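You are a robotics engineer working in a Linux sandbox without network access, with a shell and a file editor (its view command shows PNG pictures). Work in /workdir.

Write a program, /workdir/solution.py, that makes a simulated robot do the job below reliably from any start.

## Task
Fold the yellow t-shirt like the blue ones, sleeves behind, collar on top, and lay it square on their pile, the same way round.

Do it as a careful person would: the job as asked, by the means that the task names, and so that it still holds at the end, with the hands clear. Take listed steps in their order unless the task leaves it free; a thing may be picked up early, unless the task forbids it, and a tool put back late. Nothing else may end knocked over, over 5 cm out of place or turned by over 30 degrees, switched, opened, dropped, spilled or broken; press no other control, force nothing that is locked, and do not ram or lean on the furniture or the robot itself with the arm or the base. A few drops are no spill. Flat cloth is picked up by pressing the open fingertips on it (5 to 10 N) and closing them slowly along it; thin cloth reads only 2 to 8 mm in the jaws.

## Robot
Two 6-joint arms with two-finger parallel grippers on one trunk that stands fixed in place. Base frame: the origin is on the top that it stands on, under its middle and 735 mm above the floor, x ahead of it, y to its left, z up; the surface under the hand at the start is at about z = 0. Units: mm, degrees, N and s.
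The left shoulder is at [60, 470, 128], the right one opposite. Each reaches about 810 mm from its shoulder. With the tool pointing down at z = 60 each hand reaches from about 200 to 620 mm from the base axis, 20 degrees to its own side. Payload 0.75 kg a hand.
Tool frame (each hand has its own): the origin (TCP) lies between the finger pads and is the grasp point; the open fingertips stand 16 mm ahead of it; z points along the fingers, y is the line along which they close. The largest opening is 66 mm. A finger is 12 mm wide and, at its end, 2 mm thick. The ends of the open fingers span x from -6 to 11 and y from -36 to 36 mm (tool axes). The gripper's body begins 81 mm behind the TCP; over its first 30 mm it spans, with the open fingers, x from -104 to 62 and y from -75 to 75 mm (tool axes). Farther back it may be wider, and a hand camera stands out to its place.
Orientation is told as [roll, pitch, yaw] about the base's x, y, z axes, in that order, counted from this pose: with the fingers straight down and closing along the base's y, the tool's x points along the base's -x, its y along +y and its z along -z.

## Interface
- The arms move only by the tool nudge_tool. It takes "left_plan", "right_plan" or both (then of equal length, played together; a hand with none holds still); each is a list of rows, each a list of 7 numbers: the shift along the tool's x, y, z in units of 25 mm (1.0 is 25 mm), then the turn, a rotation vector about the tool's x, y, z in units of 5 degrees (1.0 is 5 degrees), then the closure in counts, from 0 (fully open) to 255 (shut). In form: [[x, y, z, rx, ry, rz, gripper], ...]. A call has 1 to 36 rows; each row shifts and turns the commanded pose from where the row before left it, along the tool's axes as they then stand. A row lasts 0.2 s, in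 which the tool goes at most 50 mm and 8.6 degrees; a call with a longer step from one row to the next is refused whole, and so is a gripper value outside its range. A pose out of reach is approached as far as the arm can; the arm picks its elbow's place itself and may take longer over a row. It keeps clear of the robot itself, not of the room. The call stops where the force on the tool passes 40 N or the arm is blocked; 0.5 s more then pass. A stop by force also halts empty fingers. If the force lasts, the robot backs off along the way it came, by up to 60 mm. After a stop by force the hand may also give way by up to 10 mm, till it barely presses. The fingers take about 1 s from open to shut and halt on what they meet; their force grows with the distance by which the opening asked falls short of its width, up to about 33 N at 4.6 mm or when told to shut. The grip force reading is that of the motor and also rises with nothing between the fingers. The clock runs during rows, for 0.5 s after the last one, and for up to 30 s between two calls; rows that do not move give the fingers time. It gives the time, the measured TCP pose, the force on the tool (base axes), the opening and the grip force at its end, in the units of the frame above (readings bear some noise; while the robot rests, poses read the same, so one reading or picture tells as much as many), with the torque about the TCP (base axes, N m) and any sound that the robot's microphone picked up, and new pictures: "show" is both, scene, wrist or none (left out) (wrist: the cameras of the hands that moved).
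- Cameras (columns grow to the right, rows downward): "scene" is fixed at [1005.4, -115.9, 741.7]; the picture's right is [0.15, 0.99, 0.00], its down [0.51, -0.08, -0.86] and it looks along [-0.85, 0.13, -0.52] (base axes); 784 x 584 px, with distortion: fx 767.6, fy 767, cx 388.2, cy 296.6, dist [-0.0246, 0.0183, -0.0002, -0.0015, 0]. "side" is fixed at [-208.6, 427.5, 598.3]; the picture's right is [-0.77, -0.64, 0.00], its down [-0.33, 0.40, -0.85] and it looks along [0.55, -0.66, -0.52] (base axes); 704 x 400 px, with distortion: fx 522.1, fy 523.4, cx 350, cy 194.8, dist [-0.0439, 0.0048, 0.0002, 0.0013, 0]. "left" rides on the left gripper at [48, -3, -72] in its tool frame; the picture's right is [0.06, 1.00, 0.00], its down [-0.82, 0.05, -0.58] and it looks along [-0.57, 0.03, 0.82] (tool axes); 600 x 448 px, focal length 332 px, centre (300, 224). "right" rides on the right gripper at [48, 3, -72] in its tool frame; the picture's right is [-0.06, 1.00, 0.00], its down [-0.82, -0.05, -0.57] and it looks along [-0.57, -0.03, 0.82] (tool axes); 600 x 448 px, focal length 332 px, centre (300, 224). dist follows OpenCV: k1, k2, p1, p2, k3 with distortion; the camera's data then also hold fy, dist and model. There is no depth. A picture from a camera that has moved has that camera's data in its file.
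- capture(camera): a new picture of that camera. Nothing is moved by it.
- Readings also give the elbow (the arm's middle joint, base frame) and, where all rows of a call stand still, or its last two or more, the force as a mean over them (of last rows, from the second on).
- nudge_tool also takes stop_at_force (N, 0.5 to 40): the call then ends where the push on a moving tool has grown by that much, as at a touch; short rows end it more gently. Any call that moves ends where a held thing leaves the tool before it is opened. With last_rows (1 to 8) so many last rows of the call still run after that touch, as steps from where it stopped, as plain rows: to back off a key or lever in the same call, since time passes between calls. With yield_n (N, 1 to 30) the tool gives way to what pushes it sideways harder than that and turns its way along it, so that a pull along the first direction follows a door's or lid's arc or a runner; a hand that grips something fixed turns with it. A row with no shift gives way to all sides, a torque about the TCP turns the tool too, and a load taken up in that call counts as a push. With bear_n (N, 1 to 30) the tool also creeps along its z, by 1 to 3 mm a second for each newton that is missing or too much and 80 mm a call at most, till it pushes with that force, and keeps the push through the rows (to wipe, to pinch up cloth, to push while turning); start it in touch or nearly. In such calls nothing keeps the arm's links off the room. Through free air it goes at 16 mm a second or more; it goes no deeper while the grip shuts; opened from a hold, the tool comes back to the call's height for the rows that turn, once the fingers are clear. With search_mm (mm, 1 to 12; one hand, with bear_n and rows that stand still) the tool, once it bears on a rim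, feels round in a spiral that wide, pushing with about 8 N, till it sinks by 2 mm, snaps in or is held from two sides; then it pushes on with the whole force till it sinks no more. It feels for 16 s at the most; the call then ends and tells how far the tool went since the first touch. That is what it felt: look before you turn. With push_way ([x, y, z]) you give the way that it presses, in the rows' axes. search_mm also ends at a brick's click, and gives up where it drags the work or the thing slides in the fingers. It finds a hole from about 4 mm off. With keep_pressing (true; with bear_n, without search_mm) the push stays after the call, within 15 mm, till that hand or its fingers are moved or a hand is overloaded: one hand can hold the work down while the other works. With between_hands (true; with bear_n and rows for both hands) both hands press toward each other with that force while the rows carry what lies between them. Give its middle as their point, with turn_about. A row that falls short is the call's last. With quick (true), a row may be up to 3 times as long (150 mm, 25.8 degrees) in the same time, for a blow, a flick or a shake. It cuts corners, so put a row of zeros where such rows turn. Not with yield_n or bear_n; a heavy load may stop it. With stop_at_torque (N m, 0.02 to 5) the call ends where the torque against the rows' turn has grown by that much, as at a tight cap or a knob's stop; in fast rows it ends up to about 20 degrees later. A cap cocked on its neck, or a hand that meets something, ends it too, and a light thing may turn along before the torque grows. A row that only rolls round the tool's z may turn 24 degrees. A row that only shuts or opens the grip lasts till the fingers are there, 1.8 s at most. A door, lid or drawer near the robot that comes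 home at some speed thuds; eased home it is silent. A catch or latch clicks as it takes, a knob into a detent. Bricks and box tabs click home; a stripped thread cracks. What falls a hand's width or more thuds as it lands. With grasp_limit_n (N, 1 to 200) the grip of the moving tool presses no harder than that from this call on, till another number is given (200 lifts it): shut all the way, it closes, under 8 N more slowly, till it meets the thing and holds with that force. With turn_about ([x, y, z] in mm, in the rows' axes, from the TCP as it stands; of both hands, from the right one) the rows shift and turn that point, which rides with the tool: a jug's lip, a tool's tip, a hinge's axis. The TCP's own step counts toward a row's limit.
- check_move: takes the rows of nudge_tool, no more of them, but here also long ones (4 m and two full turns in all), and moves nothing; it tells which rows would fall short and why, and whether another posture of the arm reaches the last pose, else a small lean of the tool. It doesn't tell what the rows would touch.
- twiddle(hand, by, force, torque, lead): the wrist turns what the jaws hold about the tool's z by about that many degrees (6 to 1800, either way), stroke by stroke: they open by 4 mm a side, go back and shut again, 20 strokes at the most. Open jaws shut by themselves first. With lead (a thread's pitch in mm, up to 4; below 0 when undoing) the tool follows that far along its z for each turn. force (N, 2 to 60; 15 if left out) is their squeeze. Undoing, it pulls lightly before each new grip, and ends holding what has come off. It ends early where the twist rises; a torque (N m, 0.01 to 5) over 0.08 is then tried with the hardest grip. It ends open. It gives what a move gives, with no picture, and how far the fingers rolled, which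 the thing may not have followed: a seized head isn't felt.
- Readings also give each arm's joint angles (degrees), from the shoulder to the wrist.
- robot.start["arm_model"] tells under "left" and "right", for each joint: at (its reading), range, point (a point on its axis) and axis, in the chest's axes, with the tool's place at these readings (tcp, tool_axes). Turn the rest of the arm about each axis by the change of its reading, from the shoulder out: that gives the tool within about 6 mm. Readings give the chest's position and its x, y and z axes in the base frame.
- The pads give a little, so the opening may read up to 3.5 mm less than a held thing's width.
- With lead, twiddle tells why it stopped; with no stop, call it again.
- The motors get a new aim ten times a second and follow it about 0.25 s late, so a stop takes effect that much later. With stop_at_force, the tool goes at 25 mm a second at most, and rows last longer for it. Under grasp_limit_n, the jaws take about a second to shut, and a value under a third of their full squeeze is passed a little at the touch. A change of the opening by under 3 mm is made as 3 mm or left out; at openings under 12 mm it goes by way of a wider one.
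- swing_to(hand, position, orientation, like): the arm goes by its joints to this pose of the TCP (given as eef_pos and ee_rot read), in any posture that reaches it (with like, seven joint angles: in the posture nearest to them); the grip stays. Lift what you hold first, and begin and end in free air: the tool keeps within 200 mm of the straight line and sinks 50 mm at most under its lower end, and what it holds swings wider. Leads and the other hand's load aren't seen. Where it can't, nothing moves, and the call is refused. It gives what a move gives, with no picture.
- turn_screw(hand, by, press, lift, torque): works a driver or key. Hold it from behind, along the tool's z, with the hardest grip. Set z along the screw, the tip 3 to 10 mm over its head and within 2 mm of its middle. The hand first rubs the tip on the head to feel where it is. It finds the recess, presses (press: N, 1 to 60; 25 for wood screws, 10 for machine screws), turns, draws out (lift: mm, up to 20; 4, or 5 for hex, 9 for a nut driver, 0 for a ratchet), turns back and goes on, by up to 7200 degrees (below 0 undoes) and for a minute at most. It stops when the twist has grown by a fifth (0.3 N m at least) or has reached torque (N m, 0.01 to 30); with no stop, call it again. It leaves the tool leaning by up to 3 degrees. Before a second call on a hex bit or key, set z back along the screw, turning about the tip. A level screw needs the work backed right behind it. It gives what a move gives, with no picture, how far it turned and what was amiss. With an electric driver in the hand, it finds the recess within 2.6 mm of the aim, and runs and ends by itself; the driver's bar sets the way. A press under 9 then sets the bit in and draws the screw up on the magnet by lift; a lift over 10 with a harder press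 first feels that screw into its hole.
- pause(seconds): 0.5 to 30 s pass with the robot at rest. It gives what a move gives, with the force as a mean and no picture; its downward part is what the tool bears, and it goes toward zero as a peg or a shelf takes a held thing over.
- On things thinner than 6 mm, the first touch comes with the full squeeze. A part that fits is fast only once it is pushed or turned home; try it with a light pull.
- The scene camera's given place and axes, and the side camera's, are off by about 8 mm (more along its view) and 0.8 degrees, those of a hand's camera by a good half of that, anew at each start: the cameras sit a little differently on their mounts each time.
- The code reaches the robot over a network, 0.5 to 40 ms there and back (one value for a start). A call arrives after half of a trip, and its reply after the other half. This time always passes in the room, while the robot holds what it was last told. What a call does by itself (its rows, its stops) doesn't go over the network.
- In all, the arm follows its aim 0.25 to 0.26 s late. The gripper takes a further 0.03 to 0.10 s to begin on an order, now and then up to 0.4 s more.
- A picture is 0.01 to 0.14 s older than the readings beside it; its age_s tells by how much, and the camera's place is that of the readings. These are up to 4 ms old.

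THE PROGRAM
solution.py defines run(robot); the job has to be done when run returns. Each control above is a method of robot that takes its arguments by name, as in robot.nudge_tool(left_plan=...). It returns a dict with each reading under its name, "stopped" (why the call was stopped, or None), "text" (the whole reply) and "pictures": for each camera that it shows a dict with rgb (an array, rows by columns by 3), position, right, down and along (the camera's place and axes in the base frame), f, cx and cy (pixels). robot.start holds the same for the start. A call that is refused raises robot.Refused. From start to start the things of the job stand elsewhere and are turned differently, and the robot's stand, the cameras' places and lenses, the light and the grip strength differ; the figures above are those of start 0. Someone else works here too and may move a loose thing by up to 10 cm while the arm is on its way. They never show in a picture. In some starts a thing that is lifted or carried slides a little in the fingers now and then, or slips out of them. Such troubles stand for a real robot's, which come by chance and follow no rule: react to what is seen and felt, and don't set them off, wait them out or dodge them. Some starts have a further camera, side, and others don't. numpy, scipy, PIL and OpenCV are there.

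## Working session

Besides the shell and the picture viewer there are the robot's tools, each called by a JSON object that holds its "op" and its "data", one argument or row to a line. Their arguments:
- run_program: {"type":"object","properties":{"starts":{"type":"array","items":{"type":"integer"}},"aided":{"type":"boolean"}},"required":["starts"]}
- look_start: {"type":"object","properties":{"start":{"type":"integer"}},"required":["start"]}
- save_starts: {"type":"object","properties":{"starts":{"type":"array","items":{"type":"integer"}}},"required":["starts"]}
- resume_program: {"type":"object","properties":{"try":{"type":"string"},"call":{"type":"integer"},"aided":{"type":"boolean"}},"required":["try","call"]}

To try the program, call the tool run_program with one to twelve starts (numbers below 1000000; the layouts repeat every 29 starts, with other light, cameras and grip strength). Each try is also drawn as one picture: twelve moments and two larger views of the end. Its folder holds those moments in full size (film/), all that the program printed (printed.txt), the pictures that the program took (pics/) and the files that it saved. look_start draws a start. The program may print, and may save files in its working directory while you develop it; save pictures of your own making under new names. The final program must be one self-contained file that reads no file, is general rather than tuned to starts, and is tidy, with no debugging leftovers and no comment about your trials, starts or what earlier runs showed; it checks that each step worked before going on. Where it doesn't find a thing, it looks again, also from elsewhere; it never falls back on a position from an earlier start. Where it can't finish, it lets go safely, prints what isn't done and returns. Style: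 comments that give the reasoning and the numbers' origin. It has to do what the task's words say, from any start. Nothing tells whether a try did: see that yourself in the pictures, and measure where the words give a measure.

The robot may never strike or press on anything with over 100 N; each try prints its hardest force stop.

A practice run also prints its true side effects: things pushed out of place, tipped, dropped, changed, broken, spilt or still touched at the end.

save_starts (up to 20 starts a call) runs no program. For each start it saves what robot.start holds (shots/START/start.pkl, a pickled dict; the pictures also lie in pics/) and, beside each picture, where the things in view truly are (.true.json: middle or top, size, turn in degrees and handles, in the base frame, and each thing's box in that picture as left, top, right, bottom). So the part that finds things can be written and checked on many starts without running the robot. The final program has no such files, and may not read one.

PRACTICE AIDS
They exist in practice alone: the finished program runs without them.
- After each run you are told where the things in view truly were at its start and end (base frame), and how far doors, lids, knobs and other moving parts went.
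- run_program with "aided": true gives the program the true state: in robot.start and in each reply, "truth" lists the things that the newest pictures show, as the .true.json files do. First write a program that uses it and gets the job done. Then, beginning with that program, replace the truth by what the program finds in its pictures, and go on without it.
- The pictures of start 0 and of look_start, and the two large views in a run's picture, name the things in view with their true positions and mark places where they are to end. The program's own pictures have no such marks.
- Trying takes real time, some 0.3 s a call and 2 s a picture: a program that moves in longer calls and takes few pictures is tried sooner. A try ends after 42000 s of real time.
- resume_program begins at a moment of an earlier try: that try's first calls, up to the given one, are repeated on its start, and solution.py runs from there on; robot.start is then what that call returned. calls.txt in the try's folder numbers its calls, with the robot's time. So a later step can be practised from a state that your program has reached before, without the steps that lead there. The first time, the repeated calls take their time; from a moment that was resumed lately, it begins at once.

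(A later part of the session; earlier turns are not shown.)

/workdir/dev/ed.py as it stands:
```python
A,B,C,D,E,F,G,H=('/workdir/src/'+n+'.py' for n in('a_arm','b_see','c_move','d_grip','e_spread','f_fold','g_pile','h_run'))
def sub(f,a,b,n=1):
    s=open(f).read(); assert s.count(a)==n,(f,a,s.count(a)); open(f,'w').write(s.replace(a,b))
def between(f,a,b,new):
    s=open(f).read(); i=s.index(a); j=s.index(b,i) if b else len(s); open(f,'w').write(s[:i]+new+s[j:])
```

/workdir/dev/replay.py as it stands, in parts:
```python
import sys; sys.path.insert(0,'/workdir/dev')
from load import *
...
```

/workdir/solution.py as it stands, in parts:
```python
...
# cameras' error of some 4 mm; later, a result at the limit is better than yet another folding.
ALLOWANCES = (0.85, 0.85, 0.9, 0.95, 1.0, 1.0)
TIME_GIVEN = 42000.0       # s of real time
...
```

```bash
cd /workdir; for d in runs/033_start*; do echo $d $(wc -l < $d/calls.txt) $(ls $d/pics/*.png | wc -l) "$(tail -1 $d/calls.txt | cut -c1-60)" $(stat -c %y $d/calls.txt | cut -c1-19) $(stat -c %y $(ls -tr $d/pics/* | head -1) | cut -c1-19); done; ls -ld --time-style=full-iso runs/032* runs/034* | head -5; ls runs/033_start292
```

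```text
runs/033_start292 303 110 303 584.8 s nudge_tool 1970-01-01 00:00:00 1970-01-01 00:00:00
runs/033_start294 613 185 613 1208.7 s nudge_tool 1970-01-01 00:00:00 1970-01-01 00:00:00
runs/033_start296 824 250 824 1627.5 s nudge_tool 1970-01-01 00:00:00 1970-01-01 00:00:00
runs/033_start297 1030 305 1030 1984.3 s nudge_tool 1970-01-01 00:00:00 1970-01-01 00:00:00
runs/033_start298 291 102 291 554.3 s nudge_tool 1970-01-01 00:00:00 1970-01-01 00:00:00
runs/033_start299 1203 572 1203 1815.9 s nudge_tool 1970-01-01 00:00:00 1970-01-01 00:00:00
runs/033_start300 1092 322 1092 2083.7 s nudge_tool 1970-01-01 00:00:00 1970-01-01 00:00:00
runs/033_start303 277 97 277 499.7 s nudge_tool 1970-01-01 00:00:00 1970-01-01 00:00:00
runs/033_start304 922 276 922 1751.8 s nudge_tool 1970-01-01 00:00:00 1970-01-01 00:00:00
runs/033_start305 327 111 327 638.0 s nudge_tool 1970-01-01 00:00:00 1970-01-01 00:00:00
runs/033_start306 332 115 332 607.3 s nudge_tool 1970-01-01 00:00:00 1970-01-01 00:00:00
runs/033_start307 2127 590 2127 4116.2 s nudge_tool 1970-01-01 00:00:00 1970-01-01 00:00:00
drwxr-xr-x 4 agent agent 4096 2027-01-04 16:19:12.447520784 +0000 runs/032_start194
drwxr-xr-x 4 agent agent 4096 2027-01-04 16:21:58.435524981 +0000 runs/032_start195
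drwxr-xr-x 4 agent agent 4096 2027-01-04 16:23:02.795526609 +0000 runs/032_start196
drwxr-xr-x 4 agent agent 4096 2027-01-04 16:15:27.827515104 +0000 runs/032_start197
drwxr-xr-x 4 agent agent 4096 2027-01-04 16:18:17.855519403 +0000 runs/032_start198
calls.txt
film
film.png
pics
printed.txt
solution.py
```

```bash
cd /workdir; python3 - <<'EOF'
import sys
sys.path.insert(0,'/workdir/dev')
from ed import *
sub(H,"ALLOWANCES = (0.85, 0.85, 0.9, 0.95, 1.0, 1.0)","ALLOWANCES = (0.85, 0.85, 0.85, 0.9, 0.9, 0.95, 1.0, 1.0)")
EOF
cat src/[a-y]_*.py > solution.py; cp -r src src_v10; cp solution.py solution_v10.py; diff solution_v9.py solution.py; python3 -m py_compile solution.py && echo ok; head -40 solution.py; grep -n "open(\|pickle\|truth\|imwrite\|print(" solution.py; awk 'length>120' solution.py | wc -l
```

```text
1231,1236c1231,1241
<     start, high = end - [0, side * 220], BODY_LENGTH + 40
<     plans = [bench.plan([approach(xy, closing, z)
<                          + [stop(xy, z + 130, closing), stop((xy + 2 * start) / 3, high, closing),
<                             stop(start, high, closing), stop(start, 300, closing)]
<                          + withdrawal(end, 30, closing, 0, 0)], 40.0) for xy, closing, z in pinches]
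<     plan = min(plans, key=lambda plan: plan.cost)
---
>     high = BODY_LENGTH + 40
>     # The way is half the shirt's length, or as much of that as the hand that takes the shirt can reach.
>     for drag in (220, 170, 120, 60):
>         start = end - [0, side * drag]
>         plans = [bench.plan([approach(xy, closing, z)
>                              + [stop(xy, z + 130, closing), stop((xy + 2 * start) / 3, high, closing),
>                                 stop(start, high, closing), stop(start, 300, closing)]
>                              + withdrawal(end, 30, closing, 0, 0)], 40.0) for xy, closing, z in pinches]
>         plan = min(plans, key=lambda plan: plan.cost)
>         if plan.cost < IMPOSSIBLE:
>             break
1326c1331
<             if shifts < 3 and make_room(bench):
---
>             if shifts + misses < 3 and make_room(bench):       # a push that fails counts too
1838c1843
< ALLOWANCES = (0.85, 0.85, 0.9, 0.95, 1.0, 1.0)
---
> ALLOWANCES = (0.85, 0.85, 0.85, 0.9, 0.9, 0.95, 1.0, 1.0)
ok
"""Folds the yellow t-shirt like the blue ones and lays it on their pile.

The shirt is hung up and laid down until it lies flat and face down. Its sides are folded onto its back,
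the hem is carried up to the collar, and the packet is turned over onto the pile. There it is measured
against the task's limits: bulges are tucked in, and a packet that is still not neat is folded afresh.
A pile that only one hand reaches is slid within reach of both, and back to its place afterwards.

All is seen through the two hand cameras, which are first calibrated together with the arms' joints.
Units are mm, degrees, N and s, in the base frame.
"""
import contextlib
import itertools
import time

import cv2
import numpy as np
from scipy import ndimage
from scipy.optimize import least_squares
from scipy.spatial.transform import Rotation

HANDS = ("left", "right")
SIDE = {"left": 1, "right": -1}
OTHER = {"left": "right", "right": "left"}
UP = np.array([0.0, 0.0, 1.0])


# ---------------------------------------------------------------- geometry

def unit(v):
    v = np.asarray(v, float)
    return v / max(np.linalg.norm(v), 1e-9)


def heading(degrees):
    return np.array([np.cos(np.radians(degrees)), np.sin(np.radians(degrees))])


def bearing(v):
    return np.degrees(np.arctan2(v[1], v[0]))

449:def footprint(views, kind, height, cover="cloth"):
567:        mask = footprint(views, kind, self.height)
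912:        if area(footprint(views, "shirt", height)) < 90 ** 2:
914:        self.mask, self.height = footprint(views, "shirt", height), height
918:        if area(footprint(views, "blue", pile.height)) > 0.9 * pile.area:
923:        self.printed = footprint(views, "printed", height)
1757:    return footprint(views, "shirt", 12.0, "shirt")
1764:    if area(mask & pile.mask) < 0.5 * pile.area or area(footprint(views, "printed", top)) < 35 ** 2:
1773:    blue = pile.frame.local(MAP_POINTS[footprint(views, "blue", pile.height) & (signed_distance(pile.mask) < 45)])
1887:    print("Not done: " + "; ".join(undone) if undone else "The shirt is folded and lies on the pile.")
0
```

{"op": "run_program", "data": {
  "starts": [319,320,322,324,328,330,331,337,339,341,343,346],
  "aided": false
}}

```text
start 319: the program ran to its end; ended at 2209 s after 1140 calls; force stops 0; side effects: none; picture: runs/039_start319/film.png
truly, at the start (base frame, mm): yellow t-shirt middle [210.0, -41.0, 31.0], its own corners (two of the hem, then the upper outer ends) [[180.0, -57.0, 8.0], [206.0, -60.0, 1.0], [280.0, -119.0, 1.0], [169.0, 54.0, 2.0]], the middle of its top edge [251.0, -18.0, 2.0], 21% lying open; folded blue t-shirt middle [271.0, -322.0, 31.0], turned -55.0 degrees; folded blue t-shirt middle [274.0, -322.0, 10.0], turned -56.0 degrees
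truly, at the end (base frame, mm): yellow t-shirt middle [239.0, -336.0, 56.0], its own corners (two of the hem, then the upper outer ends) [[259.0, -261.0, 51.0], [302.0, -342.0, 48.0], [268.0, -270.0, 68.0], [287.0, -315.0, 49.0]], the middle of its top edge [354.0, -272.0, 43.0], 29% lying open; folded blue t-shirt middle [259.0, -317.0, 31.0], turned -53.0 degrees; folded blue t-shirt middle [266.0, -314.0, 10.0], turned -52.0 degrees
The shirt is folded and lies on the pile.

start 320: the program ran to its end; ended at 592 s after 308 calls; force stops 0; side effects: none; picture: runs/039_start320/film.png
truly, at the start (base frame, mm): yellow t-shirt middle [304.0, 53.0, 31.0], its own corners (two of the hem, then the upper outer ends) [[338.0, 52.0, 8.0], [316.0, 68.0, 1.0], [278.0, 153.0, 1.0], [295.0, -51.0, 2.0]], the middle of its top edge [257.0, 51.0, 2.0], 21% lying open; folded blue t-shirt middle [315.0, 444.0, 31.0], turned 82.0 degrees; folded blue t-shirt middle [313.0, 446.0, 10.0], turned 81.0 degrees
truly, at the end (base frame, mm): yellow t-shirt middle [333.0, 427.0, 55.0], its own corners (two of the hem, then the upper outer ends) [[240.0, 400.0, 46.0], [262.0, 497.0, 45.0], [288.0, 393.0, 60.0], [283.0, 449.0, 57.0]], the middle of its top edge [218.0, 465.0, 43.0], 27% lying open; folded blue t-shirt middle [311.0, 435.0, 31.0], turned 77.0 degrees; folded blue t-shirt middle [311.0, 437.0, 10.0], turned 77.0 degrees
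The shirt is folded and lies on the pile.

start 322: the program ran to its end; ended at 1960 s after 998 calls; force stops 0; side effects: none; picture: runs/039_start322/film.png
truly, at the start (base frame, mm): yellow t-shirt middle [149.0, 183.0, 31.0], its own corners (two of the hem, then the upper outer ends) [[120.0, 166.0, 8.0], [146.0, 164.0, 1.0], [221.0, 107.0, 1.0], [106.0, 277.0, 2.0]], the middle of its top edge [190.0, 207.0, 2.0], 22% lying open; folded blue t-shirt middle [167.0, -238.0, 31.0], turned -70.0 degrees; folded blue t-shirt middle [170.0, -239.0, 10.0], turned -71.0 degrees
truly, at the end (base frame, mm): yellow t-shirt middle [147.0, -237.0, 57.0], its own corners (two of the hem, then the upper outer ends) [[185.0, -123.0, 52.0], [247.0, -267.0, 51.0], [208.0, -224.0, 59.0], [160.0, -230.0, 50.0]], the middle of its top edge [246.0, -204.0, 45.0], 25% lying open; folded blue t-shirt middle [166.0, -228.0, 31.0], turned -68.0 degrees; folded blue t-shirt middle [161.0, -226.0, 10.0], turned -68.0 degrees
The shirt is folded and lies on the pile.

start 324: the program ran to its end; ended at 523 s after 267 calls; force stops 0; side effects: none; picture: runs/039_start324/film.png
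truly, at the start (base frame, mm): yellow t-shirt middle [314.0, 115.0, 31.0], its own corners (two of the hem, then the upper outer ends) [[347.0, 124.0, 8.0], [322.0, 133.0, 1.0], [265.0, 207.0, 1.0], [332.0, 13.0, 2.0]], the middle of its top edge [269.0, 103.0, 2.0], 21% lying open; folded blue t-shirt middle [310.0, 334.0, 31.0], turned 58.0 degrees; folded blue t-shirt middle [310.0, 337.0, 10.0], turned 57.0 degrees
truly, at the end (base frame, mm): yellow t-shirt middle [326.0, 320.0, 57.0], its own corners (two of the hem, then the upper outer ends) [[217.0, 307.0, 44.0], [338.0, 418.0, 62.0], [294.0, 320.0, 58.0], [292.0, 332.0, 71.0]], the middle of its top edge [234.0, 397.0, 43.0], 28% lying open; folded blue t-shirt middle [311.0, 342.0, 31.0], turned 54.0 degrees; folded blue t-shirt middle [308.0, 339.0, 10.0], turned 53.0 degrees
The shirt is folded and lies on the pile.

start 328: the program ran to its end; ended at 4041 s after 2026 calls; force stops 0; side effects: none; picture: runs/039_start328/film.png
truly, at the start (base frame, mm): yellow t-shirt middle [205.0, 213.0, 31.0], its own corners (two of the hem, then the upper outer ends) [[171.0, 216.0, 8.0], [192.0, 199.0, 1.0], [224.0, 111.0, 1.0], [221.0, 316.0, 2.0]], the middle of its top edge [252.0, 211.0, 2.0], 21% lying open; folded blue t-shirt middle [161.0, -188.0, 31.0], turned -112.0 degrees; folded blue t-shirt middle [163.0, -191.0, 10.0], turned -113.0 degrees
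truly, at the end (base frame, mm): yellow t-shirt middle [144.0, -170.0, 55.0], its own corners (two of the hem, then the upper outer ends) [[239.0, -130.0, 56.0], [195.0, -250.0, 50.0], [188.0, -184.0, 54.0], [170.0, -189.0, 59.0]], the middle of its top edge [252.0, -216.0, 43.0], 29% lying open; folded blue t-shirt middle [161.0, -179.0, 31.0], turned -109.0 degrees; folded blue t-shirt middle [172.0, -167.0, 10.0], turned -107.0 degrees
The shirt is folded and lies on the pile.

start 330: the program ran to its end; ended at 1052 s after 530 calls; force stops 0; side effects: none; picture: runs/039_start330/film.png
truly, at the start (base frame, mm): yellow t-shirt middle [291.0, -48.0, 31.0], its own corners (two of the hem, then the upper outer ends) [[321.0, -32.0, 8.0], [294.0, -29.0, 1.0], [221.0, 29.0, 1.0], [332.0, -142.0, 2.0]], the middle of its top edge [250.0, -71.0, 2.0], 21% lying open; folded blue t-shirt middle [286.0, 370.0, 31.0], turned 113.0 degrees; folded blue t-shirt middle [283.0, 371.0, 10.0], turned 112.0 degrees
truly, at the end (base frame, mm): yellow t-shirt middle [298.0, 375.0, 57.0], its own corners (two of the hem, then the upper outer ends) [[253.0, 291.0, 58.0], [227.0, 396.0, 58.0], [269.0, 316.0, 68.0], [257.0, 410.0, 67.0]], the middle of its top edge [188.0, 335.0, 44.0], 26% lying open; folded blue t-shirt middle [278.0, 360.0, 31.0], turned 113.0 degrees; folded blue t-shirt middle [276.0, 362.0, 10.0], turned 113.0 degrees
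The shirt is folded and lies on the pile.

start 331: the program ran to its end; ended at 3503 s after 1742 calls; force stops 0; side effects: none; picture: runs/039_start331/film.png
truly, at the start (base frame, mm): yellow t-shirt middle [243.0, 78.0, 31.0], its own corners (two of the hem, then the upper outer ends) [[268.0, 100.0, 8.0], [242.0, 97.0, 1.0], [156.0, 136.0, 1.0], [305.0, -5.0, 2.0]], the middle of its top edge [208.0, 46.0, 2.0], 21% lying open; folded blue t-shirt middle [295.0, 347.0, 31.0], turned 69.0 degrees; folded blue t-shirt middle [293.0, 350.0, 10.0], turned 68.0 degrees
truly, at the end (base frame, mm): yellow t-shirt middle [318.0, 349.0, 56.0], its own corners (two of the hem, then the upper outer ends) [[219.0, 276.0, 60.0], [288.0, 432.0, 47.0], [249.0, 384.0, 56.0], [250.0, 326.0, 47.0]], the middle of its top edge [199.0, 390.0, 43.0], 29% lying open; folded blue t-shirt middle [300.0, 347.0, 31.0], turned 71.0 degrees; folded blue t-shirt middle [300.0, 346.0, 10.0], turned 71.0 degrees
The shirt is folded and lies on the pile.

start 337: the program ran to its end; ended at 2641 s after 1315 calls; force stops 0; side effects: none; picture: runs/039_start337/film.png
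truly, at the start (base frame, mm): yellow t-shirt middle [299.0, -197.0, 31.0], its own corners (two of the hem, then the upper outer ends) [[332.0, -189.0, 8.0], [307.0, -179.0, 1.0], [251.0, -104.0, 1.0], [314.0, -299.0, 2.0]], the middle of its top edge [254.0, -208.0, 2.0], 22% lying open; folded blue t-shirt middle [202.0, 221.0, 31.0], turned 81.0 degrees; folded blue t-shirt middle [200.0, 223.0, 10.0], turned 80.0 degrees
truly, at the end (base frame, mm): yellow t-shirt middle [231.0, 232.0, 56.0], its own corners (two of the hem, then the upper outer ends) [[156.0, 184.0, 46.0], [180.0, 302.0, 45.0], [162.0, 247.0, 45.0], [161.0, 204.0, 59.0]], the middle of its top edge [113.0, 265.0, 43.0], 29% lying open; folded blue t-shirt middle [207.0, 230.0, 31.0], turned 80.0 degrees; folded blue t-shirt middle [203.0, 229.0, 10.0], turned 80.0 degrees
The shirt is folded and lies on the pile.

start 339: the program ran to its end; ended at 1798 s after 902 calls; force stops 0; side effects: none; picture: runs/039_start339/film.png
truly, at the start (base frame, mm): yellow t-shirt middle [257.0, -32.0, 31.0], its own corners (two of the hem, then the upper outer ends) [[291.0, -33.0, 8.0], [269.0, -17.0, 1.0], [231.0, 69.0, 1.0], [248.0, -136.0, 2.0]], the middle of its top edge [210.0, -33.0, 2.0], 22% lying open; folded blue t-shirt middle [303.0, 320.0, 31.0], turned 112.0 degrees; folded blue t-shirt middle [300.0, 321.0, 10.0], turned 110.0 degrees
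truly, at the end (base frame, mm): yellow t-shirt middle [327.0, 326.0, 56.0], its own corners (two of the hem, then the upper outer ends) [[285.0, 249.0, 43.0], [250.0, 356.0, 49.0], [259.0, 305.0, 58.0], [269.0, 329.0, 48.0]], the middle of its top edge [210.0, 288.0, 43.0], 29% lying open; folded blue t-shirt middle [312.0, 315.0, 31.0], turned 113.0 degrees; folded blue t-shirt middle [314.0, 316.0, 10.0], turned 113.0 degrees
The shirt is folded and lies on the pile.

start 341: the program ran to its end; ended at 452 s after 236 calls; force stops 0; side effects: none; picture: runs/039_start341/film.png
truly, at the start (base frame, mm): yellow t-shirt middle [314.0, -114.0, 31.0], its own corners (two of the hem, then the upper outer ends) [[346.0, -102.0, 8.0], [320.0, -95.0, 1.0], [255.0, -28.0, 1.0], [343.0, -213.0, 2.0]], the middle of its top edge [271.0, -131.0, 2.0], 21% lying open; folded blue t-shirt middle [254.0, 188.0, 31.0], turned 64.0 degrees; folded blue t-shirt middle [252.0, 191.0, 10.0], turned 63.0 degrees
truly, at the end (base frame, mm): yellow t-shirt middle [264.0, 180.0, 55.0], its own corners (two of the hem, then the upper outer ends) [[171.0, 142.0, 49.0], [232.0, 252.0, 56.0], [224.0, 207.0, 59.0], [241.0, 231.0, 63.0]], the middle of its top edge [156.0, 234.0, 43.0], 29% lying open; folded blue t-shirt middle [253.0, 189.0, 31.0], turned 65.0 degrees; folded blue t-shirt middle [252.0, 192.0, 10.0], turned 63.0 degrees
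The shirt is folded and lies on the pile.

start 343: the program ran to its end; ended at 512 s after 276 calls; force stops 0; side effects: none; picture: runs/039_start343/film.png
truly, at the start (base frame, mm): yellow t-shirt middle [168.0, 161.0, 31.0], its own corners (two of the hem, then the upper outer ends) [[139.0, 143.0, 8.0], [166.0, 142.0, 1.0], [243.0, 88.0, 1.0], [121.0, 253.0, 2.0]], the middle of its top edge [208.0, 186.0, 2.0], 21% lying open; folded blue t-shirt middle [140.0, -228.0, 31.0], turned -94.0 degrees; folded blue t-shirt middle [142.0, -231.0, 10.0], turned -95.0 degrees
truly, at the end (base frame, mm): yellow t-shirt middle [120.0, -237.0, 56.0], its own corners (two of the hem, then the upper outer ends) [[206.0, -188.0, 66.0], [189.0, -304.0, 43.0], [163.0, -207.0, 71.0], [172.0, -251.0, 47.0]], the middle of its top edge [244.0, -243.0, 43.0], 28% lying open; folded blue t-shirt middle [150.0, -231.0, 31.0], turned -87.0 degrees; folded blue t-shirt middle [146.0, -231.0, 10.0], turned -87.0 degrees
The shirt is folded and lies on the pile.

start 346: the program ran to its end; ended at 1080 s after 535 calls; force stops 0; side effects: none; picture: runs/039_start346/film.png
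truly, at the start (base frame, mm): yellow t-shirt middle [311.0, -143.0, 31.0], its own corners (two of the hem, then the upper outer ends) [[345.0, -139.0, 8.0], [321.0, -127.0, 1.0], [273.0, -47.0, 1.0], [317.0, -247.0, 2.0]], the middle of its top edge [265.0, -151.0, 2.0], 21% lying open; folded blue t-shirt middle [291.0, 242.0, 31.0], turned 54.0 degrees; folded blue t-shirt middle [291.0, 245.0, 10.0], turned 53.0 degrees
truly, at the end (base frame, mm): yellow t-shirt middle [297.0, 232.0, 58.0], its own corners (two of the hem, then the upper outer ends) [[235.0, 226.0, 49.0], [265.0, 300.0, 62.0], [253.0, 237.0, 62.0], [242.0, 223.0, 60.0]], the middle of its top edge [201.0, 313.0, 43.0], 28% lying open; folded blue t-shirt middle [286.0, 246.0, 31.0], turned 57.0 degrees; folded blue t-shirt middle [286.0, 244.0, 10.0], turned 55.0 degrees
The shirt is folded and lies on the pile.
```

```bash
cd /workdir; cat dev/end33.py; python3 dev/end33.py 039 319 320 322 324; cp view/a.jpg view/e1.jpg; python3 dev/end33.py 039 328 330 331 337; cp view/a.jpg view/e2.jpg; python3 dev/end33.py 039 339 341 343 346; cp view/a.jpg view/e3.jpg; cat dev/hist.py; cat dev/hsheet.py
```

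```text
import glob,os,sys,cv2,numpy as np
run=sys.argv[1]; rows=[]
for s in sys.argv[2:]:
    d=f'runs/{run}_start{s}'
    fs=sorted(glob.glob(d+'/pics/*.png'),key=lambda f:int(os.path.basename(f).split('_')[0]))
    print(s,[os.path.basename(f) for f in fs[-5:]])
    ims=[cv2.resize(cv2.imread(f),(480,358),interpolation=cv2.INTER_AREA) for f in fs[-3:]]
    cv2.putText(ims[0],s,(5,25),0,.9,(0,0,255),2)
    rows.append(np.hstack(ims))
cv2.imwrite('view/a.jpg',np.vstack(rows),[1,88])
319 ['1196_right.png', '1198_right.png', '1200_right.png', '1202_right.png', '1204_right.png']
320 ['339_left.png', '342_left.png', '344_left.png', '346_left.png', '348_left.png']
322 ['1052_right.png', '1054_right.png', '1056_right.png', '1058_right.png', '1061_right.png']
324 ['297_left.png', '299_left.png', '301_left.png', '303_left.png', '305_left.png']
328 ['2086_right.png', '2088_right.png', '2098_right.png', '2100_right.png', '2102_right.png']
330 ['573_left.png', '575_left.png', '577_left.png', '579_left.png', '581_left.png']
331 ['1800_left.png', '1802_left.png', '1813_left.png', '1815_left.png', '1817_left.png']
337 ['1375_left.png', '1377_left.png', '1379_left.png', '1381_left.png', '1383_left.png']
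339 ['956_left.png', '958_left.png', '960_left.png', '962_left.png', '964_left.png']
341 ['254_left.png', '256_left.png', '266_left.png', '268_left.png', '270_left.png']
343 ['305_right.png', '307_right.png', '309_right.png', '311_right.png', '314_right.png']
346 ['578_left.png', '580_left.png', '582_left.png', '584_left.png', '586_left.png']
from replay import *
from laid import render,sheet
from multiprocessing import Pool
def one(d):
    r=Replay(d); b=r.bench(); p=b.table.pile; ims=[]; N=r.nums; i=27; lines=[]; seq=[]
    while i<len(N)-2:
        t=N[i:i+3]
        if len({r.hand(n) for n in t})==1 and t[2]-t[0]<=7 and t[1]-t[0]>=2 and t[2]-t[1]>=2 and (t[2]+1 not in r.files) and (t[0]-1 not in r.files):
            vs=r.views(t); i+=3
            if area(footprint(vs,'blue',p.height))>0.9*p.area:
                b.find_pile(vs,p.frame.v); seq.append(None); continue
            blk=Block(footprint(vs,'cloth',p.height),p.frame.v); moved=np.linalg.norm(blk.frame.origin-p.frame.origin)>28
            if moved: b.find_pile(vs,p.frame.v,'cloth')
            try: f=faults(p,vs)
            except Exception as e: f={str(e):9}
            k=max(f,key=f.get); im=render(vs,p.frame,62.); cv2.rectangle(im,(56,36),(244,264),(255,0,0),1)
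            cv2.putText(im,f"{d[-3:]} #{t[0]} {'MOVED' if moved else ''} {p.frame.origin.astype(int)} {bearing(p.frame.v):.0f}",(2,14),0,.5,(0,0,255),1)
            cv2.putText(im,f"{f[k]:.2f} {k[-22:]}",(2,294),0,.55,(0,0,255),1)
            lines.append(f"{d[-3:]} #{t[0]} {'M' if moved else ' '} "+' '.join(f'{v:.2f}' for v in f.values())); seq.append((t[0],moved,im))
        else: i+=1
    return lines,seq
if __name__=='__main__':
    ds=sorted(glob.glob(f'/workdir/runs/{sys.argv[1]}_start*'))
    with Pool(4) as P: res=P.map(one,ds,1)
    print('            collar moved size edges stick square smooth')
    for l,_ in res: print('\n'.join(l)); print()
    pickle.dump(dict(zip(ds,res)),open(f'/tmp/hist{sys.argv[1]}.pkl','wb'))
import pickle,sys,cv2,numpy as np
res=pickle.load(open(f'/tmp/hist{sys.argv[1]}.pkl','rb')); ims=[]
for d,(l,seq) in res.items():
    if len(sys.argv)>2:
        ims+=[s[2] for s in seq if s and f'{d[-3:]}#{s[0]}' in sys.argv[2:]]
    else:
        for a,b in zip([None]+seq,seq):
            if a is None and b: ims.append(b[2])
cols=6 if len(ims)>15 else 5
while len(ims)%cols: ims.append(ims[0]*0)
cv2.imwrite('/workdir/view/a.jpg',np.vstack([np.hstack(ims[i:i+cols]) for i in range(0,len(ims),cols)]),[1,88])
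```

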